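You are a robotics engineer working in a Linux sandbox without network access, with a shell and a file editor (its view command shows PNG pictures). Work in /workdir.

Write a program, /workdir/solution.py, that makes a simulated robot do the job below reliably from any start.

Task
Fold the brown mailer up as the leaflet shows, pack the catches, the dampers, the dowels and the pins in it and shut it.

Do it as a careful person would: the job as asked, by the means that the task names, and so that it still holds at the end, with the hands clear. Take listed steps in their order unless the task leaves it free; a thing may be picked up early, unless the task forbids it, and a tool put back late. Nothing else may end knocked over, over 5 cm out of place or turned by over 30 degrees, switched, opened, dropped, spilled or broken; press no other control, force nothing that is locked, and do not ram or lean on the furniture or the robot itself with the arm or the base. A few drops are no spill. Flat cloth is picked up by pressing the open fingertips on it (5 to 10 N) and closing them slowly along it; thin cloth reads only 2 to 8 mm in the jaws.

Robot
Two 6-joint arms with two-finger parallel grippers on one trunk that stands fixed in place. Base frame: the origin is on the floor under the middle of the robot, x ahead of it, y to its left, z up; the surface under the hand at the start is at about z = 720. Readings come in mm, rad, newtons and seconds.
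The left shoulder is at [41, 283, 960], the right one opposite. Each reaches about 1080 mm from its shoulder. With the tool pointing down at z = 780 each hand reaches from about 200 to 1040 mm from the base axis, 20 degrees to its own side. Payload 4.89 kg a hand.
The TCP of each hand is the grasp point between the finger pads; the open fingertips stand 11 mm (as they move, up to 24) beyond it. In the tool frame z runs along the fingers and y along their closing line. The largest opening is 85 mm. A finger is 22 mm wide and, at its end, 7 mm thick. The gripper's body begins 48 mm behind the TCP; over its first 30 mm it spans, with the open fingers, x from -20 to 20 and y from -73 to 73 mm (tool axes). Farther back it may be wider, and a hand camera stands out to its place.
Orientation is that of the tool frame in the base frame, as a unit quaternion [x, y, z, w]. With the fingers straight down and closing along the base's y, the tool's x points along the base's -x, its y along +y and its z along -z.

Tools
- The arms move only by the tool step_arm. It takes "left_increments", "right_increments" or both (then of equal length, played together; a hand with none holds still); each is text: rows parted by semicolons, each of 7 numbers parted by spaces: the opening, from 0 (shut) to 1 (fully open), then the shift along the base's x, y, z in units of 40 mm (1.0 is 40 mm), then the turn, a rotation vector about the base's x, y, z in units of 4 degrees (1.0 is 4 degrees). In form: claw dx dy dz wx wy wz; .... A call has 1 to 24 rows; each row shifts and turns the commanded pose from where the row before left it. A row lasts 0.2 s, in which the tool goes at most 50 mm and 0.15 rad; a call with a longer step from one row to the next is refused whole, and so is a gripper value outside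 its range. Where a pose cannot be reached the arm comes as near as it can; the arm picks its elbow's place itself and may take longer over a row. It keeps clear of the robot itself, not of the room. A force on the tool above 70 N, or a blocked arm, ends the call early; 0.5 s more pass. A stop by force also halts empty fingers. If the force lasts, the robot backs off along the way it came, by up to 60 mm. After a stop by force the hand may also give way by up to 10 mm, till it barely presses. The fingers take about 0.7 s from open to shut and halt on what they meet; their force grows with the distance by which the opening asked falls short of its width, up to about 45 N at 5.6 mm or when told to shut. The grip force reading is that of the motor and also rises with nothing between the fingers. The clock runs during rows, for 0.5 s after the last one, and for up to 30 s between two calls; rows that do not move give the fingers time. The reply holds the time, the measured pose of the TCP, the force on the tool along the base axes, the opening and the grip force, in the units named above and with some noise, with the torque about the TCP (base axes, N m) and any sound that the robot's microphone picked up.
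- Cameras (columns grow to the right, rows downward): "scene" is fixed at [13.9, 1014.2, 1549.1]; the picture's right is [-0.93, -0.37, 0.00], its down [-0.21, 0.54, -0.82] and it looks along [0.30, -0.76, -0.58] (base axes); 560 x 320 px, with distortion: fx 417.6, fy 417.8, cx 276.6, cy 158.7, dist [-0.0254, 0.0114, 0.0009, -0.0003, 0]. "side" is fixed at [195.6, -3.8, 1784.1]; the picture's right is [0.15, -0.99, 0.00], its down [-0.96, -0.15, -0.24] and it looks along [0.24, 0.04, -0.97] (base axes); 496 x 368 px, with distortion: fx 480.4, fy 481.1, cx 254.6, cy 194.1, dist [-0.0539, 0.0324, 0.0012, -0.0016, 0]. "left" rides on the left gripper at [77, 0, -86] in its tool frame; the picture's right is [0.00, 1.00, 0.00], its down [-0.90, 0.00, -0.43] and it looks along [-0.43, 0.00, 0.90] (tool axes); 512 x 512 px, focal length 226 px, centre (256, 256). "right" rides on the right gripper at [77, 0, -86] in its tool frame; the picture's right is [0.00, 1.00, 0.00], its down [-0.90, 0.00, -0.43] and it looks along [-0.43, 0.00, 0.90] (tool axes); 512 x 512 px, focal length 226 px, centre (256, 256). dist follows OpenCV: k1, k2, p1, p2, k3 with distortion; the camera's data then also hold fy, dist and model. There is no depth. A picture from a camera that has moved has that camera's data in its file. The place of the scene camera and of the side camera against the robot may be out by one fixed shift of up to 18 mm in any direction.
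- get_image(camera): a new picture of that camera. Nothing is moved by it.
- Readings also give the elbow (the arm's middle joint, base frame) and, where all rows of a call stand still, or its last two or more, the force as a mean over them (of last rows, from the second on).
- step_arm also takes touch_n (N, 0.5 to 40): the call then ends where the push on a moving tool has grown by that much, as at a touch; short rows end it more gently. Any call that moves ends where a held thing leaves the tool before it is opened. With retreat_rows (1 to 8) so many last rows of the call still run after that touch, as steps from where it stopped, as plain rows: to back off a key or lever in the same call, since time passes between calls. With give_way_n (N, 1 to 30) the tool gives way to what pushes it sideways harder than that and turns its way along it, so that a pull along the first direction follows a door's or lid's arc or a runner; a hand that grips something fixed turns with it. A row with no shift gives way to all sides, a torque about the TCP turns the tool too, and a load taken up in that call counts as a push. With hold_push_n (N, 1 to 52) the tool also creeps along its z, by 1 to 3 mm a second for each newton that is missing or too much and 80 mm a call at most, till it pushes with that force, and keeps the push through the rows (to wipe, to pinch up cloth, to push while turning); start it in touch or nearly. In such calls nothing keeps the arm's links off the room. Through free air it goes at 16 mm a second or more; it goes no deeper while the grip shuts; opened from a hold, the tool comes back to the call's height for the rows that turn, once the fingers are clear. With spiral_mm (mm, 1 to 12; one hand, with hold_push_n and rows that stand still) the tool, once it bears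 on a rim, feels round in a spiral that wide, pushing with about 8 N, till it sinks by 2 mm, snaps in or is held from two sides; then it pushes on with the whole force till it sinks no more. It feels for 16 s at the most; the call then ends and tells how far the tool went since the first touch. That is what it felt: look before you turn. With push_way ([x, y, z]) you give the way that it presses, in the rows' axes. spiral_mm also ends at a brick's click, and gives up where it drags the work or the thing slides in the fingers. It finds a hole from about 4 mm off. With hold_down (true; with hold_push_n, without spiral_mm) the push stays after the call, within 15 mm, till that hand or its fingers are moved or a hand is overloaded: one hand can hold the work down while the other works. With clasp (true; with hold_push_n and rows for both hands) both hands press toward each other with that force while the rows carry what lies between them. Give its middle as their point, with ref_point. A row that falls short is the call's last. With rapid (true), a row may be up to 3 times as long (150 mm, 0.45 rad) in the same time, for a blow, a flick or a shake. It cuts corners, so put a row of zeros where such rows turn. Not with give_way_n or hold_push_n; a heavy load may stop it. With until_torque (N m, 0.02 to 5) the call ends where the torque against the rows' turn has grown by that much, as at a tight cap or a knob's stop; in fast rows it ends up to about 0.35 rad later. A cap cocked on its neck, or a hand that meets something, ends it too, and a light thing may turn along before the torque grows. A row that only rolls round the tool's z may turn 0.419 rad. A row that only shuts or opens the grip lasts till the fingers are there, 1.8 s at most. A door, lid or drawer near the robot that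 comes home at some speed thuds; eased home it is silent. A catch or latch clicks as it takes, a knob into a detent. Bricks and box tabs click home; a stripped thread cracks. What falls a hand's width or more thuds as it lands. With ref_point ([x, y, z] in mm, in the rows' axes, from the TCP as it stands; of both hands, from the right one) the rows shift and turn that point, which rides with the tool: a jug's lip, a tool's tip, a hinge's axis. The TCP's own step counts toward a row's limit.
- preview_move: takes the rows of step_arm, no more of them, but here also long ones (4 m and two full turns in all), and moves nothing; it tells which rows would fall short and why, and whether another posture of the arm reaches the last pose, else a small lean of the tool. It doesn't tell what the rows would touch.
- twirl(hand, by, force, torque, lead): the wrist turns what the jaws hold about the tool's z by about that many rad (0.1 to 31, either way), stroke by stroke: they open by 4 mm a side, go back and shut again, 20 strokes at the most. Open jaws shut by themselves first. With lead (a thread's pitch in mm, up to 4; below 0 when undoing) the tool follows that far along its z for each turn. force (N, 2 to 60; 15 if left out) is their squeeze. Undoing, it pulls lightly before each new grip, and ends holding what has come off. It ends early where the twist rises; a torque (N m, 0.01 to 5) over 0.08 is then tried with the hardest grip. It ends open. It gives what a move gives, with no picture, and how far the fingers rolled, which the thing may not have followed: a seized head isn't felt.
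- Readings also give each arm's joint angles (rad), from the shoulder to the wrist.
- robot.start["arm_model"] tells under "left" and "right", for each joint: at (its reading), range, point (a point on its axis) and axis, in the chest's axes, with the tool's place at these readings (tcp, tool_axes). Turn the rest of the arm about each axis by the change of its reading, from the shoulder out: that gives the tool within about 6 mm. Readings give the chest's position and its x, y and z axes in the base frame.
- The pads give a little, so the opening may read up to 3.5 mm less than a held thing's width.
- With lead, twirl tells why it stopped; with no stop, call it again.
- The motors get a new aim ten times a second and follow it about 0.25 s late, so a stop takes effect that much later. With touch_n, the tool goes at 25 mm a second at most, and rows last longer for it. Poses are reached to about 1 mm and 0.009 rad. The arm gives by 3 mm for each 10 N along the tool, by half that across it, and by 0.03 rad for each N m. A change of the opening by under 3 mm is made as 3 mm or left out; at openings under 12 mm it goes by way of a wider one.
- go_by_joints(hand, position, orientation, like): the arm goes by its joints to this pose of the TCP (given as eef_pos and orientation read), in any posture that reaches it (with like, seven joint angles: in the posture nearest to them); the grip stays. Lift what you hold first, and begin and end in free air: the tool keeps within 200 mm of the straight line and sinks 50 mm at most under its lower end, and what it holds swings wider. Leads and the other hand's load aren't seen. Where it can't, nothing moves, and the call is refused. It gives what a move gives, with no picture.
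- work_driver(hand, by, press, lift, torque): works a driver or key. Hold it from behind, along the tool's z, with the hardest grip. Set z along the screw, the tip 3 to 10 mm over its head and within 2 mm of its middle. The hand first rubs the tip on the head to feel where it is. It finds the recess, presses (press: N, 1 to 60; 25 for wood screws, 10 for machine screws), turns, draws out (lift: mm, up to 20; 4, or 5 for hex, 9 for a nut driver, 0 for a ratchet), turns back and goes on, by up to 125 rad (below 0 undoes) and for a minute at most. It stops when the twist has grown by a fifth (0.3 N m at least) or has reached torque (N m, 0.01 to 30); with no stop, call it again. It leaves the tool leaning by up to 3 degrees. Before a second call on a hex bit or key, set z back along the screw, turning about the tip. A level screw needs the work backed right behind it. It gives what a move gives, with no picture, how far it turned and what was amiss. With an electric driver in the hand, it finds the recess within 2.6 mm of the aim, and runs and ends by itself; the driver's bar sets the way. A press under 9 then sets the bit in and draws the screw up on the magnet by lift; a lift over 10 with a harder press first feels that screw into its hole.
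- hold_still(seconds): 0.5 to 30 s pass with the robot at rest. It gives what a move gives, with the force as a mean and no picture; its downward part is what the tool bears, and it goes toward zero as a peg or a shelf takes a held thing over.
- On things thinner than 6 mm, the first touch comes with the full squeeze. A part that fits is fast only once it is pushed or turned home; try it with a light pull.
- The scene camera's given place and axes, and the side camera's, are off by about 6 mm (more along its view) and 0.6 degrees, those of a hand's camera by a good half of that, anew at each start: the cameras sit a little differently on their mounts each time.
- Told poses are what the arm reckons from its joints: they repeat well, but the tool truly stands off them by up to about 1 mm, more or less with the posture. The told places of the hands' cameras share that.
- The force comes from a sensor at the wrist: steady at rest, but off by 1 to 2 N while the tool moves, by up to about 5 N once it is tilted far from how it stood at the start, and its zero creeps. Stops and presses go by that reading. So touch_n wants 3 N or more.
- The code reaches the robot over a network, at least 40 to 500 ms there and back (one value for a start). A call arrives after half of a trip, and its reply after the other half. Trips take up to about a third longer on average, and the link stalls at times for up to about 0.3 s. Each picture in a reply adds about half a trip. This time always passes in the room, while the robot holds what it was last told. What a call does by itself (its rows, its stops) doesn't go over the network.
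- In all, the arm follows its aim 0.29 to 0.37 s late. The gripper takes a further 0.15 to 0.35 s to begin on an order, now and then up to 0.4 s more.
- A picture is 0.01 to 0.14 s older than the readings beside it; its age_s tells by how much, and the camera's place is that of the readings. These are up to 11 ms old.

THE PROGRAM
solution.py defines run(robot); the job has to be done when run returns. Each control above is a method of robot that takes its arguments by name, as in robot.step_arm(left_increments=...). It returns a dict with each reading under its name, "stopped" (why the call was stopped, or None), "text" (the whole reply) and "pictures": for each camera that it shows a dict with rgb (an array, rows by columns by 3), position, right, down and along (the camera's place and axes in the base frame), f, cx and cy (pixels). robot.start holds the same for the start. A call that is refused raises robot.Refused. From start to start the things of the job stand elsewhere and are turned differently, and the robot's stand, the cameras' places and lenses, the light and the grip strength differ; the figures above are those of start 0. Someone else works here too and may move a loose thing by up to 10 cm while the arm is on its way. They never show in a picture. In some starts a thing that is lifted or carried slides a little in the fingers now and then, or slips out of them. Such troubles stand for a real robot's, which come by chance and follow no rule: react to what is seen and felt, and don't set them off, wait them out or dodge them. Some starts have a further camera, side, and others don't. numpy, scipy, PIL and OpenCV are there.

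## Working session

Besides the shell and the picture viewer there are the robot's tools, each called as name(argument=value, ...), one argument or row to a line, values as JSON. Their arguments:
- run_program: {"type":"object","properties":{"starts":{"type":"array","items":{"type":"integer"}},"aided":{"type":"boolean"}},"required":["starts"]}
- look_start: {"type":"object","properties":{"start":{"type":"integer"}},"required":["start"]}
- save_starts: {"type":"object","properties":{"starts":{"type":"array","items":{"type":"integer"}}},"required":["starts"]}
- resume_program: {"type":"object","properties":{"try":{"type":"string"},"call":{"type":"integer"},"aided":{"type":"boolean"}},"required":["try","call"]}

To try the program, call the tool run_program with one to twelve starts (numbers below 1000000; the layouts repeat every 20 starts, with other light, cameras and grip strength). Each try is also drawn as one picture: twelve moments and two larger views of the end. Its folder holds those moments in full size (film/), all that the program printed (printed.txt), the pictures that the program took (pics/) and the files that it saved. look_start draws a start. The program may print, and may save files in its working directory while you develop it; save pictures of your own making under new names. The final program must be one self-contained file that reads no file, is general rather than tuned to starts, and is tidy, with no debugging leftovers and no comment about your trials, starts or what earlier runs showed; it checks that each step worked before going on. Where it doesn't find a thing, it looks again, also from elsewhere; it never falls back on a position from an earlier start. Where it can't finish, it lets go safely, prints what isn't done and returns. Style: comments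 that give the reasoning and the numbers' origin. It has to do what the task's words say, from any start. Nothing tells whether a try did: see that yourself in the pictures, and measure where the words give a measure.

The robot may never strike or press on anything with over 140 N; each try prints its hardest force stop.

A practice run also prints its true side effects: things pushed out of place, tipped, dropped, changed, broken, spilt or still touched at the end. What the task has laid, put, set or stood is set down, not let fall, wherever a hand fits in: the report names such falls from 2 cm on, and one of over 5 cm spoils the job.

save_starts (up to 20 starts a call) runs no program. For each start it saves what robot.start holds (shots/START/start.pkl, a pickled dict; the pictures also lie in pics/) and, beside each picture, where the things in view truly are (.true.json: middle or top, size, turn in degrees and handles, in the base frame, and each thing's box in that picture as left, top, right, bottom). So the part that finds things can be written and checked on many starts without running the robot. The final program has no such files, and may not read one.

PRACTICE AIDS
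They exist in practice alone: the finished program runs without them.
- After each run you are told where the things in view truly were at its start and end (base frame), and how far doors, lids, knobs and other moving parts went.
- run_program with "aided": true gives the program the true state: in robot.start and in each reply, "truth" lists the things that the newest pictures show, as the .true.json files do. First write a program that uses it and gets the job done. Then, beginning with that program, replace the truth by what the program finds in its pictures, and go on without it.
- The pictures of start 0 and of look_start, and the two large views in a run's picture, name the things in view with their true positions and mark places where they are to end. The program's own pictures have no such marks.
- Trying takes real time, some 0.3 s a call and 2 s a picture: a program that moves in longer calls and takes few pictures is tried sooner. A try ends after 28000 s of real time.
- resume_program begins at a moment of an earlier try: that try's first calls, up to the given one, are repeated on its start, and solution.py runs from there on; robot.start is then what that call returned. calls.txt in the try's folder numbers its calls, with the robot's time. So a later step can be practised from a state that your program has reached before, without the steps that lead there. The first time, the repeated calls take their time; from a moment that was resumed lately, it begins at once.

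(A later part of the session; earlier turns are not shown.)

```bash
cd /workdir; cat src/d_fold.py | head -480
```

```text
# ---------------------------------------------------------------- folding, packing and shutting

HINGE = vec(54, BOARD / 2)    # (y, z) of the back wall's crease
LID_HINGE = vec(54, 56.6)     # the lid's crease, once the back wall stands
SKIN = BALL + BOARD / 2       # from the middle of a fingertip to the middle of the board that it touches
PUSH = 45                     # the x at which the lid is pushed: near the hand that holds, or the mailer would turn
GRIP = 25                     # the x at which the front wall is taken: clear of its thumb notch
HOLD = 35                     # the same where the other hand works inside the mailer, and needs room


def front_edge(back, front=0):
    """The front wall's edge while the back wall lies flat and the two creases stand at these angles."""
    return vec(GRIP, *(HINGE + polar(108, 180 - back) + polar(55, 180 - back - front)))


class Job(Scene):
    """The steps of the leaflet. Each is written for the right side, and mirrored by the hand's side s."""

    def __init__(self, robot):
        super().__init__(robot)
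        self.locked, self.clicks_due = set(), {}      # the finished sides; the count of clicks at which each is home

    def angle(self, name, side=None): return self.state.get((name, side) if side else name, 0)

    def recognise(self, shots, state, folded):
        """Fit the mailer to the pictures, beginning with this state, and keep the result if they bear it out."""
        cards = [shot.card for shot in shots]
        # Creases that are held or locked at exactly 90 degrees stay so; the others may be off by a few.
        slack = {**PLACE, **{name: 4 for name in MAILER.panels if name != 'floor' and state.get(name) != 90}}
        state = fit(MAILER, state, slack, shots, cards, (12, 6))[0]
        for name in folded:
            state[name] = scan_fold(shots, state, name, range(0, 126, 5))
        state, tally = fit(MAILER, state, slack, shots, cards, (7, 4, 3), .3 * (len(shots) - 1))
        trace(self, 'look', tally, shots, state)  #D
        if agreement(tally) > .6:
            self.state = state
        return agreement(tally) > .6

    def look(self, folded=(), hands=None):
        """Find the mailer anew with the free hands. folded gives the angles expected of creases just worked."""
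        hands = hands or [hand for hand in self.hands if hand is not self.holder]
        expected = {**self.state, **dict(folded)}
        # At the first place the camera stands over the mailer's middle line, and sees past the ears of both walls.
        for x, y, z, lean in ((200, 77, 190, 30), (180, 40, 290, 15)):
            for hand in hands:
                hand.to(self.box, (hand.side * x, y, z), -90, (hand.side * lean, 0), 0, END).wait()
            self.rig.run()
            shots = self.rig.shoot(*hands)
            # If it isn't where it was, someone may have moved it by up to 100 mm.
            if (self.recognise(shots, expected, folded)
                    or self.recognise(shots, search_mailer(shots, expected, 140, 50), folded)):
                return shots
        raise Snag('the mailer is not where and as it should be')

    def press(self, hand, place, spin, lean, newtons):
        """Bear down on a place with the shut fingers. The arm gives by 1 mm for 3 N along the tool, or 6 N across."""
        box, place = self.box, vec(*place)
        hand.to(box, place + (0, 0, 20), spin, lean, 0, TIP).wait(3).run().tare()
        hand.to(box, place + (0, 0, 9), speed=25).to(box, place + (0, 0, 2), speed=6).rest()
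        for _ in range(5):
            x, y, z = hand.force(box)
            if abs(z - newtons) < 3 and math.hypot(x, y) < 2.5:
                break
            hand.by(box, (x / 6, y / 6, (z - newtons) / 3) if z > 2 else (0, 0, -4), speed=6).rest()
        rep(hand, box, 'press')  #D
        need(hand.force(box)[2] > newtons / 2 and hand.at(box)[2] > place[2] - 2, 'found nothing to press on')

    def pinched(self, hand, what):
        """Check that the jaws hold one layer of board: not none, and not two."""
        if hand.width > 1.5 * BOARD:
            hand.wait(4).run()                                # the fingers may have begun late
        rep(hand, self.box, what)  #D
        need(BOARD - 1.2 < hand.width < 2 * BOARD - .5, 'did not get hold of the ' + what)

    # ------------------------------------------------------------ the back and front walls

    def lift_front(self):
        """Nothing gets under flat board. So one hand pins the back wall, and a pad of the other lifts the front edge
        by friction, far enough to leave the crease between them bent."""
        box, hand, w = self.box, self.right, 60
        self.left.to(box, (GRIP - 10, 72, 80), 180, (-30, 0), 0, TIP)
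        hand.to(box, (GRIP, -117, 80), 0, (0, -4), w, (0, w / 2 + BALL, reach(w) - BALL)).run()
        self.press(self.left, (GRIP - 10, 72, BOARD), 180, (-30, 0), 20)
        hand.to(box, (GRIP, -117, 9)).wait(3).run().tare()
        hand.to(box, (GRIP, -117, 1.8), speed=5).rest()
        z = hand.at(box)[2] - 1
        rep(hand, box, 'table')  #D
        # With the tip pressed on the table, so that it can't ride over, feel for the edge at -109.
        for y in np.arange(-114, -102, .7):
            if hand.to(box, (GRIP, y, z), speed=5).rest().force(box)[1] < -7:
                break
        rep(hand, box, 'edge')  #D
        # The push grows to about 14 N as the crease stiffens, and the pad leans back to stay under the edge.
        for back in np.interp(np.arange(1, 31), range(0, 31, 6), (0, 2, 6, 12, 18, 25)):
            inward = y + 109 + np.interp(back, (2, 20), (0, 5))
            place = front_edge(back, min(.45 * back, 9)) + (0, *polar(inward, -1.2 * back)) + (0, 0, z - .5)
            hand.to(box, place, lean=(0, -np.interp(back, (.5, 6), (4, 34))), speed=12, rate=15)
        hand.rest()
        rep(hand, box, 'lifted')  #D
        need(hand.force(box)[1] < -4, 'the front edge slipped off the finger')
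        hand.to(box, (GRIP, -130, 30), speed=40)

    def fold_back(self):
        """Fold the back wall upside down: wall and lid stay on the table, and the floor is turned over them."""
        if self.stands:
            return
        self.lay_out()
        self.lift_front()
        box, hand, w = self.box, self.right, 50
        hand.to(box, (GRIP, -122, 14), 0, (0, -34), w, (0, w / 2, reach(w) - 12), 60)
        for back in range(4, 56, 3):
            hand.to(box, front_edge(back, 3), speed=50)
        # The fingers go 63 mm in, past the front wall onto the floor, so that the front crease is held flat.
        hand.to(box, front_edge(55), lean=(0, -35), point=(0, (w - BOARD) / 2, 24 - 63), speed=40)
        hand.to(box, front_edge(55), w=14, point=(0, (14 - BOARD) / 2, 24 - 63), steps=4).wait()
        hand.to(box, front_edge(55), w=0, point=(0, 0, 24 - 63), steps=2).wait(4).run()
        self.pinched(hand, 'floor')
        self.left.by(box, (0, 0, 12), speed=30).by(box, (-80, 40, 40)).to(box, (-300, 0, 200), -90, (0, 0)).run()
        # 135 degrees is as far as it goes, for the ears then meet the sides. That needs room from the leaflet.
        hand.to(box, (GRIP, 54, 1), lean=(0, 0), point=(0, 0, 124)).to(box, (GRIP, -20, 1), speed=60)
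        hand.to(box, (GRIP, -20, .5), lean=(0, 45), rate=25).rest()
        self.pinched(hand, 'floor')
        hand.to(box, (GRIP, -20, 1.5), lean=(0, 0)).to(box, (GRIP, 54, 1.5), speed=60)
        # Take hold of the front wall alone, and lay the floor down by it: the back wall and the lid rise.
        hand.wait(3, 16).settle().to(box, (GRIP, 54, 109.5), point=(0, 0, 44), speed=60).wait(5, 0).run()
        self.pinched(hand, 'front wall')
        for back in range(85, -1, -5):
            lean = 0, np.interp(back, (0, 50, 90), (-10, -40, 0))
            hand.to(box, (GRIP, *(HINGE + polar(108, 180 - back))), lean=lean, speed=60)
        # With the floor on the table, tilting the hand bends the front wall to 135 degrees too.
        stand = self.stand
        hand.to(stand, (GRIP, -54, 2), 0, (0, 0), speed=60).to(stand, (GRIP, -54, .5), lean=(0, 45), rate=25).wait()
        hand.to(stand, (GRIP, -54, .5), lean=(0, 0)).rest()
        self.pinched(hand, 'front wall')
        self.holder = hand
        self.state.update(stand.state, front=90)
        self.look({'back': 65})
        need(self.stands, 'the back wall does not stand')

    def pinch_front(self, hand):
        """Hold the mailer by its front wall, upright and pressed lightly on the table."""
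        box, s = self.box, hand.side
        y = min(-62, -41 - 55 * cos(self.angle('front')))     # the outer pad passes 9 mm outside the leaning wall
        hand.to(box, (s * HOLD, y, 95), -90 + 90 * s, (s * 15, 0), 44, END).settle()
        hand.to(box, (s * HOLD, y, 35), speed=60).to(box, (s * HOLD, -59, 22), speed=60)
        hand.to(box, (s * HOLD, -54, 22), w=0, steps=5).wait()
        hand.by(box, (0, 0, -.7)).rest()
        self.pinched(hand, 'front wall')
        self.holder, self.state['front'] = hand, 90

    def astray(self, distance, angle):
        box, stand = self.box, self.stand
        return math.dist(box.origin, stand.origin) > distance or abs(wrap(box.yaw - stand.yaw)) > angle

    def hold_front(self, hand):
        """Make this hand the holder, and bring the mailer back to its stand if it has wandered."""
        if self.holder is hand:
            return
        if self.holder:
            self.let_go()
        self.pinch_front(hand)
        s, stand = hand.side, self.stand
        if self.astray(15, 4):
            hand.to(stand, (s * HOLD, -54, 21.5), -90 + 90 * s, (s * 15, 0), speed=50, rate=15).rest()
            self.state.update(stand.state)
            self.look()

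    def let_go(self, next_holder=None):
        """Let go of the front wall. It springs back to 68 degrees, unless a locked side holds its ear."""
        hand, self.holder = self.holder, next_holder
        hand.point = vec(*END)
        hand.wait(4, 36).settle().by(self.box, (hand.side * 15, -5, 80))
        hand.to(self.box, (hand.side * 220, -20, 200), -90, (0, 0)).run()
        self.look({'front': 88 if self.locked else 68})

    def fetch_back(self):
        """Return the open tray to its stand if it has been moved: farther off, the leaning hands run out of reach."""
        if self.astray(35, 8) and self.angle('lid') < 30:
            self.hold_front(self.right)
            self.let_go()

    # ------------------------------------------------------------ the ears and the sides

    def fold_ears(self, hand):
        """Wipe both ears of one side round to 165 degrees with the shut fingers, so that they stay square.

        An ear that stood out farther would overhang the side and bear it down. With a lean of 50 degrees the hand's
        upper knuckle passes 20 mm outside the lid's wing."""
        s = hand.side
        for t, name in ((-1, 'front ear'), (1, 'back ear')):
            if self.angle(name, s) < 55:
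                self.hold_front(hand.other)
                box, wall = self.box, 90 if t < 0 else self.angle('back')
                hand.to(box, (s * 210, t * 90, 70), -90, (s * 50, 0), 0, KNOB).settle().to(box, (s * 133, t * 88, 24))
                # The finger's middle goes round 34 mm from the ear's crease and 14 behind its face; the wall may lean.
                for a in np.linspace(-10, 165, 19):
                    u, v = polar(34, a) + polar(14, a - 90)
                    hand.to(box, (s * (95 + u), t * (54 + (20 * cos(wall) - v) / sin(wall)), 24), speed=40)
                hand.wait().to(box, (s * 72, t * 8, 30), speed=80).to(box, (s * 100, t * 8, 85), speed=100)
                hand.to(box, (s * 200, t * 8, 85))
        self.look({('front ear', s): 88, ('back ear', s): 88})
        need(min(self.angle('front ear', s), self.angle('back ear', s)) >= 55, 'an ear is not folded in')

    def push_up(self, hand, radius, angles):
        """Swing the shut fingers, 20 mm thick, up behind a side, this far from its crease."""
        box, s, y = self.box, hand.side, hand.aim(self.box)[1]
        for a in angles:
            x, z = (98, BOARD / 2) + polar(radius, a) + polar(10 + BOARD / 2, a - 90)
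            hand.to(box, (s * x, y, z), speed=50)
            if radius < 60 and a in (30, 45, 65, 85): peek(self, 'up %d' % a, 'side', 'scene', hand.name, hand.other.name); rep(hand, box)  #D
        hand.wait().to(box, (s * 200, y, 110), speed=80).run()

    def raise_side(self, hand):
        """The holder lifts the front edge, and the back edge stays down. That lets a finger under a side.

        Pushed up to 95 degrees, the side keeps about 40: enough to get the jaws round it later."""
        s, holder = hand.side, hand.other
        if self.angle('outer', s) > 31:
            return
        self.hold_front(holder)
        box, y = self.box, -34
        hand.to(box, (s * 245, y, 50), -90, (s * 45, 0), 0, KNOB).settle().to(box, (s * 235, y, 13), speed=60).run()
        # 42 mm leave 30 under the side, for a finger that is 22 high. The wall tilts along, to spare its crease,
        # and the mailer comes forward, to keep the sinking lid off the leaflet.
        crease, lift, tilt = vec(0, -54, 0), vec(0, -8, 42), vec(-10, 0, 0)
        holder.by(box, lift, speed=50).swing(box, crease + lift, tilt).rest()
        peek(self, 'rock'); rep(holder, box)  #D
        hand.to(box, (s * 198, y, 15), speed=60).run()
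        holder.swing(box, crease + lift, -tilt).by(box, -lift, speed=50)
        self.push_up(hand.wait(3), 92, range(15, 96, 5))
        self.look({('outer', s): 40})
        need(self.angle('outer', s) > 31, 'a side wall has not risen')

    def unroll(self, hand):
        """A side that was rolled in vain springs half open. Wipe it out flat, and raise it for a new start."""
        s = hand.side
        self.hold_front(hand.other)
        box = self.box
        hand.to(box, (s * 55, 0, 130), -90, (0, 0), 0, END).settle().to(box, (s * 55, 0, 48), speed=80)
        # The finger passes 4 mm over the ears' ends, and then sinks with the inner wall.
        for x, z in ((112, 48), (140, 34), (157, 30), (175, 22), (187, 10), (192, 4)):
            hand.to(box, (s * x, 0, z), speed=30)
        # Its edge springs up by 60 mm. The creases are soft now, so it is raised by its outer wall, 45 mm up.
        hand.wait().to(box, (s * 215, 0, 60), speed=60)
        hand.to(box, (s * 235, -34, 50), -90, (s * 45, 0), 0, KNOB).to(box, (s * 230, -34, 13), speed=60)
        hand.to(box, (s * 165, -34, 13), speed=60)
        self.push_up(hand, 45, range(30, 86, 5))
        self.look({('outer', s): 42, ('top', s): 15, ('inner', s): 25})

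    def hold_lid(self, hand):
        """Take the sagging lid by its flap and bring it upright, and the back wall with it."""
        box, s, x = self.box, hand.side, hand.side * 50
        y, z = box.into(MAILER.outlines(self.state)[list(MAILER.panels).index('flap')][4])[1:] - HINGE
        sag = math.degrees(math.atan2(z, y))
        print('sag', sag)  #D

        def on_lid(r, a): return (x, *(HINGE + polar(r, a)))

        # The flap ends 210 mm from the back wall's crease. The open jaws come over it, draw it up, and shut on the lid.
        hand.to(box, (s * 200, 60, 260), -90 + 90 * s, (0, 10), 60, END)
        hand.to(box, on_lid(235, sag), lean=(0, 15)).settle()
        hand.to(box, on_lid(180, sag), speed=80).to(box, on_lid(175, 75), speed=60)
        hand.to(box, on_lid(150, 75), w=30, steps=4).to(box, on_lid(150, 75), w=0, steps=4).wait(3)
        hand.swing(box, (0, *HINGE), (15, 0, 0)).rest().tare().by(box, (0, 0, -4), speed=6).rest()
        self.pinched(hand, 'lid')
        hand.hold_down(12)                                    # 4 N of friction, for a push of 3 at the front corner
        self.state.update(back=89, lid=0, flap=0)

    def span(self, hand, inner, outer, steps):
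        """Put the ends of the two pads at these places."""
        s, jaw = hand.side, vec(*outer) - inner
        w, skew = np.linalg.norm(jaw), math.degrees(math.atan2(-jaw[1], jaw[0]))
        lean = polar(math.degrees(math.asin(-jaw[2] / w)), -skew) * (s, 1)
        return hand.to(self.box, (inner + jaw / 2) * (s, 1, 1), -90 - s * skew, lean, w, (0, 0, reach(w)), steps=steps)

    def roll_side(self, hand, lid_hand=None):
        """One finger pushes the side up and its inner wall over the ears; the other then backs the outer wall.

        The ears pass under the wall's top only if the front and the back wall both are upright. On the first side
        the other hand has to hold the back, so the jaws stand skew and the outer pad pushes the front corner home."""
        s, box = hand.side, self.box
        need(self.angle('outer', s) > 28, 'the side has sunk')
        self.state.update({('outer', s): 52, ('top', s): 45, ('inner', s): 40})      # as it springs back if this fails
        y, jaw = -10, vec(56, 0, -16)
        inner, w = vec(228, y, 110), np.linalg.norm(jaw)
        hand.to(box, (inner + jaw / 2) * (s, 1, 1), -90, (s * 16, 0), w, (0, 0, reach(w))).settle()
        self.span(hand, vec(228, y, 26), (228, y, 26) + jaw, 5)
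        # The side reaches 114 mm from its crease. The inner finger's sloping back pushes it up from below that edge.
        for a in range(24, 91, 3):
            if a > 45:
                # The outer finger swings clear of the front wall, which leans out by 25 mm, or else of the side.
                y, jaw = (y - 17 / 15, jaw + vec(-45, -65, -20) / 15) if lid_hand else (y, jaw + vec(14, 0, -10) / 15)
            offset = np.interp(a, (30, 90), (14, 19)), np.interp(a, (30, 90), (-18, -26))
            x, z = (98, BOARD / 2) + polar(114, a) + offset
            self.span(hand, vec(x, y, z), (x, y, z) + jaw, 2 if a == 24 else 1)
        # Once the outer wall stands against the ears, the inner wall turns on about the wall's top.
        for a in range(95, 136 if lid_hand else 171, 5):
            radius, behind = np.interp(a, (90, 135, 170), (33, 30, 37)), np.interp(a, (90, 135, 170), (19, 12, 5))
            x, z = (95, 56.6) + polar(radius, a) + polar(behind, a - 90)
            inner = vec(x, y, z)
            self.span(hand, inner, inner + jaw, 1)
        hand.wait()
        if lid_hand:
            self.span(hand, inner + (0, 19, 0), (91, -56, 46), 10).rest()
            self.span(hand, vec(70, 0, 66), (92.4, -57, 44), 8).rest()
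            self.span(hand, vec(64, -4, 42), (92.6, -57.5, 40), 6).rest()
            peek(self, 'deeper'); rep(hand, box)  #D
            # The outer pad, 22 mm wide, rolls round the corner till the jaws are square to the wall.
            for skew, along, z in ((50, -5, 32), (40, 1, 30), (30, 7, 30), (15, 13, 30), (0, 19, 30)):
                out = polar(1, -skew)
                outer = (99.35, -55) + polar(along, 90 - skew) - (.5 + max(0, along - 11) * sin(skew) / cos(skew)) * out
                inner = outer - out * (outer[0] + 11 * sin(skew) - 74) / cos(skew)
                self.span(hand, vec(*inner, z), (*outer, z), 4)
            y = -36
        else:
            self.span(hand, inner, (99, y, 49), 5).wait(4)
            self.span(hand, vec(64, y, 42), (99, y, 40), 6).rest()
            rep(hand, box, 'deeper')  #D
            self.span(hand, vec(74, y, 30), (99, y, 30), 4)
        # The tabs drag on the floor for the last 20 degrees, so the inner wall is pushed home by its lower edge.
        for inner, outer, z, steps in ((65, 100, 12, 5), (65, 100, 6, 3), (80, 99.5, 6, 6), (91.5, 98, 6, 6)):
            self.span(hand, vec(inner, y, z), (outer, y, z), steps).wait(2 * (z == 6))
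        hand.wait(5, 0).run()
        rep(hand, box, 'clamp'); peek(self, 'clamp')  #D
        need(7 < hand.width < 12.5, 'the inner wall has not come down')      # outer wall, ear, inner wall: 9 mm

    def press_top(self, hand, x, y):
        """Press a rolled wall down by 7 mm, or 20 N, to click its tabs into their slots. The hand leans off the lid."""
        box, x = self.box, hand.side * x
        hand.to(box, (x, y, 72), -90, (0, -8 if y < 0 else -20), 0, END).wait(3).settle().tare()
        hand.to(box, (x, y, 61), speed=20).to(box, (x, y, 51), speed=5).rest()
        rep(hand, box, 'top')  #D
        hand.by(box, (0, 0, 25), speed=60).run()

    def close_side(self, hand):
        """Roll a side in. Its two tabs drop into their slots only while the front wall is upright."""
        s, other = hand.side, hand.other
        if self.angle('top', s) + self.angle('inner', s) > 50:
            self.unroll(hand)
        self.raise_side(hand)
        if self.locked:
            self.hold_front(other)
            self.roll_side(hand)
        else:
            self.hold_front(hand)
            self.hold_lid(other)
            self.let_go(other)
            self.roll_side(hand, other)
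            self.holder = None
            other.wait(4, 40).settle().by(self.box, (0, 0, 75)).to(self.box, (-s * 120, -62, 230), lean=(-s * 15, 0))
            self.pinch_front(other)
        hand.point = vec(*END)
        hand.wait(6, 14).wait(2, 24).settle().by(self.box, (0, 0, 66))

    def lock_side(self, hand):
        """Close a side, unless its tabs keep it upright already, and press it home."""
        s = hand.side
        if s in self.locked:
            return
        home = self.clicks_due.setdefault(s, self.rig.clicks + 2)
        if self.angle('outer', s) < 80:
            self.close_side(hand)
        self.hold_front(hand.other)
        # The tabs click 8 degrees short of square; a second press, a little aside on the narrow top, seats the wall.
        for k, (x, y) in enumerate(((93, -10), (95, 5), (93.5, 22), (93.5, -28))):
            if k < 2 or self.rig.clicks < home:
                self.press_top(hand, x, y)
                peek(self, 'top')  #D
        hand.to(self.box, (s * 200, -10, 130))
        need(self.rig.clicks >= home, 'the tabs have not clicked home')
        self.locked.add(s)
        self.state.update({(name, s): 90 for name in ('outer', 'top', 'inner', 'front ear', 'back ear')})
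        self.look({'back': 88})

    # ------------------------------------------------------------ the cartons

    def put_in(self, hand, carton):
        """The cartons lie in one layer, two by two. Open fingers don't fit between them and the walls, so each is
        let go with the fingertips just over its neighbours, 8 mm above the floor."""
        box, (x, y) = self.box, carton.slot
        u, v, z = hand.aim(box)
        if not carton.base:
            # Low over the table, and round the wings, which reach out to 133.
            s = math.copysign(1, u)
            if v > 0:
                hand.to(box, (s * max(abs(u), 235), v, z)).to(box, (s * 230, 0, z), -90, (0, -15))
            if v > 0 or abs(u) > 165:
                hand.to(box, (s * 165, -15, z), -90, (0, -15))
        hand.by(box, (0, 0, WALL + 20 - z), speed=100).to(box, (x, y - 6, WALL + 20), -90, (0, -15), speed=235)
        if fault(self, hand, carton): return  #D
        need(self.carry(hand.to(box, (x, y, 50), speed=60), carton), 'lost the ' + carton.name)
        self.set_down(hand.to(box, (x, y, 19.5), speed=20), carton.length + 4).by(box, (0, -20, 80))

    def lay_flat(self, hand, carton):
        """Set a carton that stands on an end or a side down beside the mailer, tilted so far that it settles flat."""
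        box, x, z = self.box, hand.side * 230, WALL + carton.height
        hand.by(box, (0, 0, z - hand.aim(box)[2]), speed=100).to(box, (x, 0, z), -90, (0, -15))
        hand.to(box, (x, 0, 70), lean=(0, 45)).to(box, (x, 0, 50), speed=60)
        need(self.carry(hand, carton), 'lost the ' + carton.name)
        self.set_down(hand.to(box, (x, 0, 16), speed=20), carton.span + 20, 4).by(box, (0, 0, 80))

    def topple(self, hand, carton):
        """Stroke inward over a side wall. That lays down a carton that stands or leans there: a tall one is pushed,
        and one that is level with the wall is dragged by its top, 18 mm till it tips."""
        box, (x, y, _) = self.box, self.box.into(carton.frame.origin)
        s, y, z = math.copysign(1, x), np.clip(y, -36, 24), np.clip(carton.top, 54, WALL + 1)
        hand.to(box, (s * 135, y, 130), -90, (0, -15), 0, END).settle().to(box, (s * 135, y, WALL + 6), speed=80).run()
        hand.to(box, (s * 83, y, WALL + 6), speed=25).to(box, (s * 82, y, z + 1.5), speed=6)
        hand.to(box, (s * 50, y, z - 1), speed=15).to(box, (s * 35, y, 44), speed=15).wait().run(touch_n=25)
        hand.by(box, (0, 0, 80))

    def make_room(self, hand, carton):
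        """Shift the mailer away from a carton that has come to lie too near it for the hand."""
        shift = -math.copysign(80, self.box.into(carton.frame.origin)[0])
        self.rise(hand).run()
        self.stand = Frame(*self.box.out((shift, 0, 0))[:2], -90)
        self.hold_front(hand.other)
        self.let_go()

    def seated(self, carton):
        """Does it lie flat in its slot? 9 mm off, it would come under a wing or the flap."""
        off = self.box.into(carton.frame.origin)[:2] - carton.slot
        square = abs(sin(carton.frame.yaw - self.box.yaw)) < .25
        return carton.height == carton.HEIGHT and square and np.abs(off).max() < 9

    def pack(self, carton):
        """Bring a carton to its slot, from wherever and however it lies, and see it there."""
        if self.holder:
            self.let_go()
        self.fetch_back()
        taken = False
        for _ in range(6):
            hand = self.spot(carton)
            # One that has fallen in is set down anew. If the fingers can't get at it, it may stay if it lies low.
            if carton.base == BOARD and (taken and self.seated(carton) or carton.tries > 1 and carton.top < 45):
                if carton.name in NEW: print(self.box.into(SEEN[carton.name]['centre']) - (*carton.slot, 0), SEEN[carton.name]['tilt'])  #D
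                hand.to(self.box, (hand.side * 230, -30, 190), -90, speed=220, rate=40)
                return
            approach = (self.hand_balls(self.grip_frame(carton), 15, (0, 0, carton.grip + z)) for z in (0, 52))
            if not carton.base and not all(map(self.clears_mailer, approach)):
                self.make_room(hand, carton)
                continue
            carton.tries += carton.base == BOARD
            self.look(hands=[hand.other])
            taken = self.take(hand, carton, 15)
            if taken:
                (self.put_in if carton.height == carton.HEIGHT else self.lay_flat)(hand, carton)
            elif carton.base:
                self.topple(hand, carton)
        raise Snag('the %s do not come to their place' % carton.name)

    # ------------------------------------------------------------ the lid

    def fold_wing(self, hand, gap):
        """The front finger wipes the wing round, and the jaws then clamp it back against the lid, to this gap."""
        box, s, w, z = self.box, hand.side, 40, 112
        hand.to(box, (s * 200, 100, 190), -90 + 90 * s, (s * 55, 0), w, (0, 0, reach(w))).settle()
        hand.to(box, (s * 120, 95, z))
        for a in range(-10, 101, 10):
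            x, y = (87, 54 + w / 2 + BALL) + polar(30, -a) + polar(10, 90 - a)
            hand.to(box, (s * x, y, z), speed=40)
        hand.wait().to(box, (s * 58, 49, z), speed=40).wait().to(box, (s * 58, 42.5, z), w=26, steps=3).wait()
        hand.to(box, (s * 58, 54 + BOARD / 2 - max(gap, BOARD) / 2, z), w=gap, steps=5).wait(4).run()
        rep(hand, box, 'wing')  #D
        need(hand.width < 14, 'a wing does not fold back')    # doubled back, lid and wing are 8 to 10 mm thick

    def fold_lid(self):
        """The wings go to 170 degrees, to stand square. The flap gets 112: its spring then keeps the lid shut."""
        left, right = self.hands
        self.look({'lid': self.angle('lid')})
        self.fetch_back()
        box = self.box
        # The flap is folded second, so if it is bent the right wing is too, and then needs no hold on the lid.
        straight = self.angle('flap') < 20
        if straight:
            up = polar(1, self.angle('back') + self.angle('lid'))
            left.to(box, (-120, 40, 260), 180, (-15, 0), 50, END).to(box, (-40, *(LID_HINGE + 195 * up))).settle()
            left.to(box, (-10, *(LID_HINGE + 130 * up)), speed=80).to(box, (-10, 54, 148), speed=60)
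```

```bash
cd /workdir; sed -n 480,600p src/d_fold.py; cat src/e_main.py; cat src/z_dev.py; cat src/mk.py; cat dev/adhoc.py; cat /tmp/b.py
```

```text
            left.to(box, (-10, *(LID_HINGE + 130 * up)), speed=80).to(box, (-10, 54, 148), speed=60)
            left.wait(6, 0).by(box, (0, 0, -1.5)).rest()
            self.pinched(left, 'lid')
        self.fold_wing(right, 0)
        if straight:
            left.wait(4, 40).settle().by(box, (-25, 0, 95)).run()
        # The right hand's clamp now holds the lid and bears the mailer down, while the left wipes the flap forward.
        right.by(box, (0, 0, -1.5))
        left.to(box, (0, 85, 250), 180, (-15, 0), 0, TIP).settle().to(box, (0, 70, 197), speed=80)
        for a in range(0, 113, 8):
            left.to(box, (0, *((54, 161.2) + polar(36, 90 + a) + polar(SKIN, a))), speed=30)
        left.wait().to(box, (0, 10, 240), speed=80).to(box, (-200, 60, 250))
        self.fold_wing(left, 10)
        for hand in self.hands:
            hand.wait(4, 24)
        self.rig.run()
        for hand in self.hands:
            hand.wait()
        self.rig.run()
        for hand in self.hands:
            hand.resync().by(box, (hand.side * 82, 0, 57), speed=80)
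        self.look({('wing', -1): 95, ('wing', 1): 100, 'flap': 55})
        need(min(self.angle('wing', -1), self.angle('wing', 1)) > 84, 'a wing would meet its wall')
        need(self.angle('flap') > 35, 'the flap is not bent')

    def square_wing(self, hand):
        """The right wing was clamped hard to hold the lid, and has kept 104 degrees. Its crease is stiff enough to stay
        where a fingertip, which comes in under the flap, puts it."""
        box, z = self.box, 108
        x, y = (87, 54) + polar(36, -95) - (6.5 + BOARD / 2, 0)      # 6.5: half of the shut fingertips
        hand.to(box, (0, -30, 200), -90, (-35, -35)).to(box, (55, 15, z)).to(box, (x, y, z), speed=20).wait(3)
        hand.to(box, (55, 15, z), speed=60).to(box, (0, -25, 225))

    def straddle(self, hand, slope, flap, **how):
        """Put the fingertips on the lid and on the flap, 30 mm to either side of their crease."""
        crease = LID_HINGE + polar(104.6, 180 - slope)
        a = crease + polar(30, -slope) + polar(SKIN, 90 - slope)
        b = crease + polar(30, 180 - slope + flap) + polar(SKIN, 90 - slope + flap)
        w, lean = np.linalg.norm(a - b) - 2 * BALL, slope - flap / 2
        return hand.to(self.box, (PUSH, *(a + b) / 2), 180, (0, lean), w, (0, 0, reach(w) - BALL), **how)

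    def shut(self):
        """One hand holds the mailer down. The other lowers the lid, with the flap bent to 113 degrees, at which its
        edge passes 8 mm behind the front wall. slope is the lid's angle over the tray."""
        self.fetch_back()
        box, hand = self.box, self.left
        slope = min(90, 180 - self.angle('back') - self.angle('lid'))

        def push_lid(slope, lean, above=0, **how):
            place = LID_HINGE + polar(74.6, 180 - slope) + polar(SKIN, 90 - slope) + polar(above, 90 - lean)
            far_tip = 0, hand.w / 2 + BALL, reach(hand.w) - BALL
            return hand.to(box, (PUSH, *place), 180, (0, lean), point=far_tip, **how)

        tucked = slope < 28                                   # lower than that, the flap's edge is inside already
        if not tucked:
            self.right.to(box, (200, -30, 150), -90, (40, 0), 0, TIP)
            hand.to(box, (-120, 0, 235), -90, (-20, 0), 0, END)
            self.press(self.right, (94.5, -30, WALL), -90, (40, 0), 18)
        if slope > 80:
            self.square_wing(hand)
        hand.to(box, (-100, 20, 240), 180, (0, 10), 80, END)
        lean = min(25, slope)
        push_lid(slope + 3, lean, 190 - 1.2 * slope).settle()
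        push_lid(slope + 3, lean, 15, speed=80)
        if not tucked:
            # The far finger first draws the lid forward: at the upright lid a straddling hand would be out of reach.
            for slope in np.linspace(slope, min(slope, 56), 12):
                push_lid(slope, lean, speed=40)
            self.straddle(hand, slope, 45, steps=6).wait()
            self.straddle(hand, slope, 70, steps=3).wait()
            self.straddle(hand, slope - 2, 92, steps=4).wait(3)
            self.straddle(hand, slope - 4, 113, steps=4).wait(4).run()
            peek(self, 'bent'); rep(hand, box)  #D
            need(hand.width < hand.w + 2.5, 'the flap does not bend')
            for slope in np.linspace(slope - 6, 22, 10):
                self.straddle(hand, slope, 113, steps=1 if slope > 40 else 2)
            hand.rest()
            peek(self, 'in'); rep(hand, box)  #D
            need(hand.at(box)[2] - hand.aim(box)[2] < 3.5, 'the flap has not entered')
            # The holding finger overhangs its wall by 2 or 3 mm, and would be in the way of the lid's edge.
            self.right.by(box, (0, 0, 8), speed=30).by(box, (60, 0, 60)).run()
            peek(self, 'free'); rep(hand, box)  #D
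        # From here the finger on the lid pushes alone.
        for slope in np.linspace(slope - 1, 0, 8):
            push_lid(slope, 0, speed=20, rate=25)
        hand.wait().by(box, (0, 0, -3), speed=5).rest()
        rep(hand, box, 'shut')  #D
        hand.by(box, (0, 0, 60), speed=40).run()
        shots = self.look({'flap': 89, 'lid': 89})
        if self.angle('lid') > 70:
            self.state['lid'] = lid_angle(shots, self.state)
        print('lid', self.angle('lid'))  #D
        need(self.angle('lid') > 87, 'the lid does not stay shut')

    # ------------------------------------------------------------ after a snag

    def release(self):
        """Let go of whatever is held, and draw both hands back and up. A carton is set down first."""
        self.holder = None
        for hand in self.hands:
            hand.path, hand.point = [], vec(*END)
        for hand in self.hands:
            hand.resync()
            if hand.loaded and self.rig.last[hand.name + '_grasp_force'] > 12:
                hand.by(BASE, (0, 0, min(0, 4 - hand.aim(BASE)[2])), speed=20).wait().run(touch_n=6)
            hand.loaded = False
            hand.wait(5, min(hand.width + 16, 85) if hand.width > 1 else 0).settle()
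            if hand.aim(BASE)[2] < 170:
                hand.by(BASE, -60 * hand.R[:, 2], speed=60)   # back along the fingers, out from under any overhang
            self.rise(hand, 80).run()

    def recover(self):
        """Clear the hands, and see how things stand."""
        self.release()
        if self.stands:
            loose = {name: angle for name, angle in self.state.items() if name in MAILER.panels and 20 < angle != 90}
            self.look({'front': 88 if self.locked else 68, **loose})
        elif self.bench:
            self.review()


# ---------------------------------------------------------------- the job

def succeeds(name, *actions):
    """Whatever goes wrong, be it a failed check or a refused call, the hands must still get to let go."""
    try:
        for action in actions:
            action()
    except Exception as trouble:
        print('%s: %s' % (name, trouble))
        if not isinstance(trouble, Snag): print('EXC', traceback.format_exc()[-700:])  #D
        print('SNAG'); JOB[0].rig.shoot(); JOB[0].rig.robot.get_image(camera='scene'); peek(JOB[0], 'snag')  #D
        return False
    return True


def run(robot):
    robot = Spy(robot)  #D
    job = Job(robot)
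    left, right = job.hands
    steps = [('finding the things', job.survey),
             ('laying the blank ready', job.lay_out),
             ('raising the back and front walls', job.fold_back),
             ('folding the left ears', partial(job.fold_ears, left)),
             ('folding the right ears', partial(job.fold_ears, right)),
             ('raising the right side', partial(job.raise_side, right)),
             ('raising the left side', partial(job.raise_side, left)),
             ('locking the right side', partial(job.lock_side, right)),
             ('locking the left side', partial(job.lock_side, left)),
             *[('packing the ' + carton.name, partial(job.pack, carton)) for carton in job.cartons],
             ('folding the wings and the flap', job.fold_lid),
             ('shutting the lid', job.shut)]
    first = restore(job); JOB.append(job)  #D
    for k, (name, step) in enumerate(steps):
        if k < first: continue  #D
        checkpoint(job, k, name)  #D
        if k >= STOP: return  #D
        # Each step skips what is done already, so it can simply be begun again.
        if not (succeeds(name, step) or any(succeeds(name, job.recover, step) for _ in range(RETRIES))):
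            succeeds('letting go', job.release)
            print('Not done: ' + ', '.join(name for name, _ in steps[k:]))
            return
    print('The mailer is folded, packed and shut.')

# ================================================================ DEV
import pickle, base64, zlib, time, traceback
_log = open('log.txt', 'w')
def print(*a):
    _log.write(' '.join(('%.1f' % x if isinstance(x, float) else str(x)) for x in a) + '\n'); _log.flush()
np.set_printoptions(suppress=True, precision=1, linewidth=200)
JOB = []; SIDE = [True]; CALLS = [0]; SEEN = {}; NEW = set(); AIDED = [False]; NPIC = [0]
class Spy:
    def __init__(self, robot): self.robot = robot; self.start = robot.start; self.Refused = robot.Refused
    def step_arm(self, **k): CALLS[0] += 1; NEW.clear(); return self.robot.step_arm(**k)
    def get_image(self, **k):
        CALLS[0] += 1; r = self.robot.get_image(**k); t = r.get('truth') or []
        for x in (t['things'] if isinstance(t, dict) else t): SEEN[x['name']] = x; NEW.add(x['name']); AIDED[0] = True
        return r
def note(r):
    odd = [l for l in r['text'].split('\n') if l and not l.startswith(('t:', 'left_', 'right_', 'chest', 'left joints', 'right joints', 'stops so'))]
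    if odd: print('NOTE #%d' % CALLS[0], re.sub(r'; the commanded pose.*?("|\')', '', str(odd)).replace('the force on the tool changed by as much as was asked', 'touch').replace('stopped in row ', 'r')[:160])
def short(n): return ''.join(w[0] for w in n.replace('brown mailer ', '').split()).upper()
def abbr(k): return k[0].upper() + k[1] if isinstance(k, str) else 'LR'[k[1] > 0] + ''.join(w[0] for w in k[0].split())
def true_pose():
    a = []; b = []
    for (n, k), p in TRUTHPTS.items():
        t = SEEN.get(('brown mailer ' + n).strip())
        if t and t['name'] in NEW and ((n, k) == ('', 'centre') or k == 'pivot' and n.endswith(('outer wall', 'front wall', 'back wall')) or FLAT[0]):
            q = t['handles'][0] if k == 'h' else t[k]; a.append(complex(*p)); b.append(complex(*q[:2]))
    m = SEEN.get('brown mailer')
    if len(a) < 3: return m and m['name'] in NEW and (*m['centre'][:2], m['yaw'])
    a = np.array(a); b = np.array(b); r = ((b - b.mean()) * np.conj(a - a.mean())).sum(); r /= abs(r); o = b.mean() - r * a.mean()
    return o.real, o.imag, np.degrees(np.angle(r))
FLAT = [True]; LASTEST = {}; LASTTRU = {}
def trace(job, tag, tally, shots, state=None):
    q = state or job.state; FLAT[0] = not any(v for k, v in q.items() if k not in ('x', 'y', 'yaw'))
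    t = true_pose() if AIDED[0] else None
    err = t and vec(*Frame(*t).into(Frame.of(q).origin)[:2], wrap(q['yaw'] - t[2]))
    est = ' '.join('%s%.0f' % (abbr(k), v) for k, v in q.items() if k not in ('x', 'y', 'yaw') and abs(v) > 6 and v != 90 and abs(v - LASTEST.get(k, 0)) > 5); LASTEST.update(q)
    tru = ' '.join('%s%.0f' % (short(n), SEEN[n]['now']) for n in sorted(NEW) if abs(SEEN[n].get('now', 0) - LASTTRU.get(n, 0)) > 3); LASTTRU.update({n: SEEN[n].get('now', 0) for n in NEW})
    print('#%d' % CALLS[0], tag, vec(q['x'], q['y'], q['yaw']), 'ag %.2f' % agreement(tally), '' if err is None else err, est, tru and '| ' + tru)
    ims = []
    for sh in shots[-4:]:
        im = sh.rgb.copy(); im[~sh.seen] = im[~sh.seen] * .7 + (0, 0, 40)
        for o in MAILER.outlines(q): cv2.polylines(im, [np.round(16 * np.clip(sh.project(o), -2000, 2000)).astype('i4')], True, (0, 255, 255), 1, cv2.LINE_AA, 4)
        ims.append(im[:400])
    cv2.imwrite('fit_%03d.jpg' % CALLS[0], np.hstack(ims)[:, :, ::-1])
    pickle.dump((q, [(sh.hand.name, sh.hand.mount, sh.hand.grey, sh.position, sh.axes, sh.f, cv2.imencode('.png', sh.rgb)[1], np.packbits(sh.seen)) for sh in shots], {n: SEEN[n] for n in NEW}), open('fit_%03d.pkl' % CALLS[0], 'wb'))
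def trace_carton(job, c, tag=""):
    t = SEEN.get(c.name) if c.name in NEW else None
    print('#%d' % CALLS[0], tag + c.name, 'top %g' % c.top, job.box.into(c.frame.origin)[:2].round(), round(wrap(c.state['yaw'] - job.box.yaw)), 'q %.2f %.2f' % c.quality, vec(*c.frame.into(t['centre']), wrap(t['yaw'] - c.state['yaw']), t['tilt']) if t else '')
def rep(h, X, tag=''):
    print('  ' + h.name[0], tag, h.at(X) - h.aim(X), 'F', h.force(X).round(), h.width)
def dump(o):
    if isinstance(o, (Hand, Frame, Table, Carton)): return (type(o).__name__, {k: dump(v) for k, v in vars(o).items() if k not in ('rig', 'label', 'probes')})
    return o
def checkpoint(job, i, name):
    print('== %d' % i, name, 'at call', CALLS[0])
    d = {k: dump(v) for k, v in vars(job).items() if k not in ('rig', 'left', 'right', 'hands', 'cartons', 'holder')}
    pickle.dump((CALLS[0], d, [dump(h) for h in job.hands], [c.state for c in job.cartons], job.holder and job.holder.name), open('cp_%d.pkl' % i, 'wb'))
def restore(job):
    if not RESUME: SIDE[0] = 'side' in job.rig.last['pictures']; return 0
    try: job.rig.robot.robot.get_image(camera='side'); CALLS_EXTRA = 1
    except job.rig.robot.Refused: SIDE[0] = False; CALLS_EXTRA = 0
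    AIDED[0] = 'truth' in job.rig.last
    def make(o):
        if isinstance(o, tuple) and o and o[0] in ('Frame', 'Table'):
            x = object.__new__(globals()[o[0]]); vars(x).update({k: make(v) for k, v in o[1].items()}); return x
        return o
    CALLS[0], d, hands, cs, holder = pickle.loads(zlib.decompress(base64.b64decode(RESUME[1])))
    vars(job).update({k: make(v) for k, v in d.items() if k != 'packed'}); CALLS[0] += CALLS_EXTRA
    if 'locked' not in d: job.locked = {s for s in (1, -1) if job.angle('inner', s) == 90}
    job.clicks_due = {}
    for h, (_, v) in zip(job.hands, hands): vars(h).update(v)
    for c, s in zip(job.cartons, cs): c.state = s
    job.holder = holder and getattr(job, holder)
    return RESUME[0]
def peek(job, tag, *cams):
    if not AIDED[0]: return
    job.rig.run()
    for c in cams or ('side', 'scene'):
        if c != 'side' or SIDE[0]: job.rig.robot.get_image(camera=c)
    FLAT[0] = job.state.get('back', 0) < 5; t = true_pose()
    print('#%d' % CALLS[0], tag, 'brown mailer' in NEW and SEEN['brown mailer']['tilt'] or '', t and vec(*job.box.into((t[0], t[1], 720))[:2], wrap(t[2] - job.box.yaw)), ' '.join('%s%.0f' % (short(n), SEEN[n]['now']) for n in sorted(NEW) if abs(SEEN[n].get('now', 0) - LASTTRU.get(n, 0)) > 1.5)); LASTTRU.update({n: SEEN[n].get('now', 0) for n in NEW})
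FAULT = {}; SKIP = [False]
def fault(job, hand, carton):
    if carton.name not in FAULT: return
    xf = FAULT.pop(carton.name); box = job.box
    k = next(i for i, (p, R, w) in enumerate(hand.path) if abs(box.into(p + R @ hand.point)[0]) < 170 and box.into(p + R @ hand.point)[2] > 77)
    del hand.path[k + 1:]; hand.p, hand.R, _ = hand.path[k]; s = math.copysign(1, hand.aim(box)[0]); x, y = carton.slot
    hand.to(box, (s * xf, -15 + (y + 9) * (165 - xf) / (165 - abs(x)), 78), speed=100).rest()
    hand.wait(3, min(85, carton.length + 12)).settle()
    if not SKIP[0]: need(job.carry(hand, carton), 'lost (injected)')
    hand.to(box, (-hand.side * 50, -30, 150), -90 + 90 * hand.side, (0, 0), 0, END, rate=40).settle()
    job.rig.shoot(hand); peek(job, 'drop')
    t = SEEN[carton.name]; print('DROP', carton.name, xf, carton.name in NEW, box.into(t['centre']), t['tilt'], wrap(t['yaw'] - box.yaw))
    hand.to(box, (hand.side * 230, -30, 190), -90, speed=220, rate=40)
    return True
def margin(hand, poses):
    m = min(math.dist((p - 266 * R[:, 2])[:2], (60, -420 * hand.side)) for p, R, w in poses)
    if m < 297: print('TIGHT #%d' % (CALLS[0] + 1), hand.name, m)
# mk.py [final] | [from RUN STAGE] [to STAGE]
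import sys,glob,pickle,base64,zlib,re,py_compile
a=sys.argv[1:]; P='/workdir/src/'
s=''.join(open(f).read() for f in sorted(glob.glob(P+'[a-e]_*.py')))
if 'final' in a: s=''.join(l for l in s.splitlines(True) if not l.rstrip().endswith('#D'))
else:
    s+=open(P+'z_dev.py').read()+'TRUTHPTS = %r\n'%{k:tuple(map(float,v.round(1))) for k,v in pickle.load(open('/workdir/dev/truthpts.pkl','rb')).items()}
    r=None
    if 'from' in a:
        run,i=a[a.index('from')+1:][:2]; d=sorted(glob.glob('/workdir/runs/%s*'%run))[-1]; raw=open(d+'/cp_%s.pkl'%i,'rb').read()
        r=(int(i),base64.b64encode(zlib.compress(raw))); print('resume',d.split('/')[-1],'call',pickle.loads(raw)[0])
    s+='RESUME = %r\nSTOP = %d\n'%(r,int(a[a.index('to')+1]) if 'to' in a else 99)
open('/workdir/solution.py','w').write(s); py_compile.compile('/workdir/solution.py',doraise=True)
# adhoc.py BODYFILE : dev build whose run() is the given body, with job, left, right, show() ready
import subprocess,sys
subprocess.run(['python3','/workdir/src/mk.py'],check=True)
body=open(sys.argv[1]).read()
open('/workdir/solution.py','a').write('''
def run(robot):
    robot = Spy(robot); job = Job(robot); JOB.append(job); left, right = job.hands; rig = job.rig; AIDED[0] = True
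    try: robot.get_image(camera='side')
    except robot.Refused: SIDE[0] = False
    def show(tag):
        rig.run()
        for c in ('side', 'right', 'left', 'scene'):
            if c != 'side' or SIDE[0]: robot.get_image(camera=c)
        m = SEEN['brown mailer']
        print(tag, m['centre'], m['yaw'], m['tilt'], ' '.join('%s%.1f' % (short(n), SEEN[n]['now']) for n in sorted(NEW) if 'now' in SEEN[n] and abs(SEEN[n]['now'] - LASTTRU.get(n, 0)) > .7), '| F', left.raw_force(), right.raw_force(), left.width, right.width); LASTTRU.update({n: SEEN[n].get('now', 0) for n in NEW})
    try:
'''+''.join('        '+l for l in body.splitlines(True))+'''
    except Exception: print(traceback.format_exc()[-900:])
''')
right.w = 0; left.w = 0
for h in job.hands: h.angles[0] = 180; h.read_angles()
job.state = dict(x=493., y=-5., yaw=-91., back=65, front=68, lid=0, flap=0)
job.state.update({('outer', 1): 40, ('outer', -1): 39, ('front ear', 1): 87, ('front ear', -1): 87, ('back ear', 1): 87, ('back ear', -1): 87})
job.stand = Frame(493, -3, -90)
job.look({'back': 65, 'front': 68, ('outer', 1): 52, ('top', 1): 45, ('inner', 1): 40})
job.unroll(right); show("unrolled")
```

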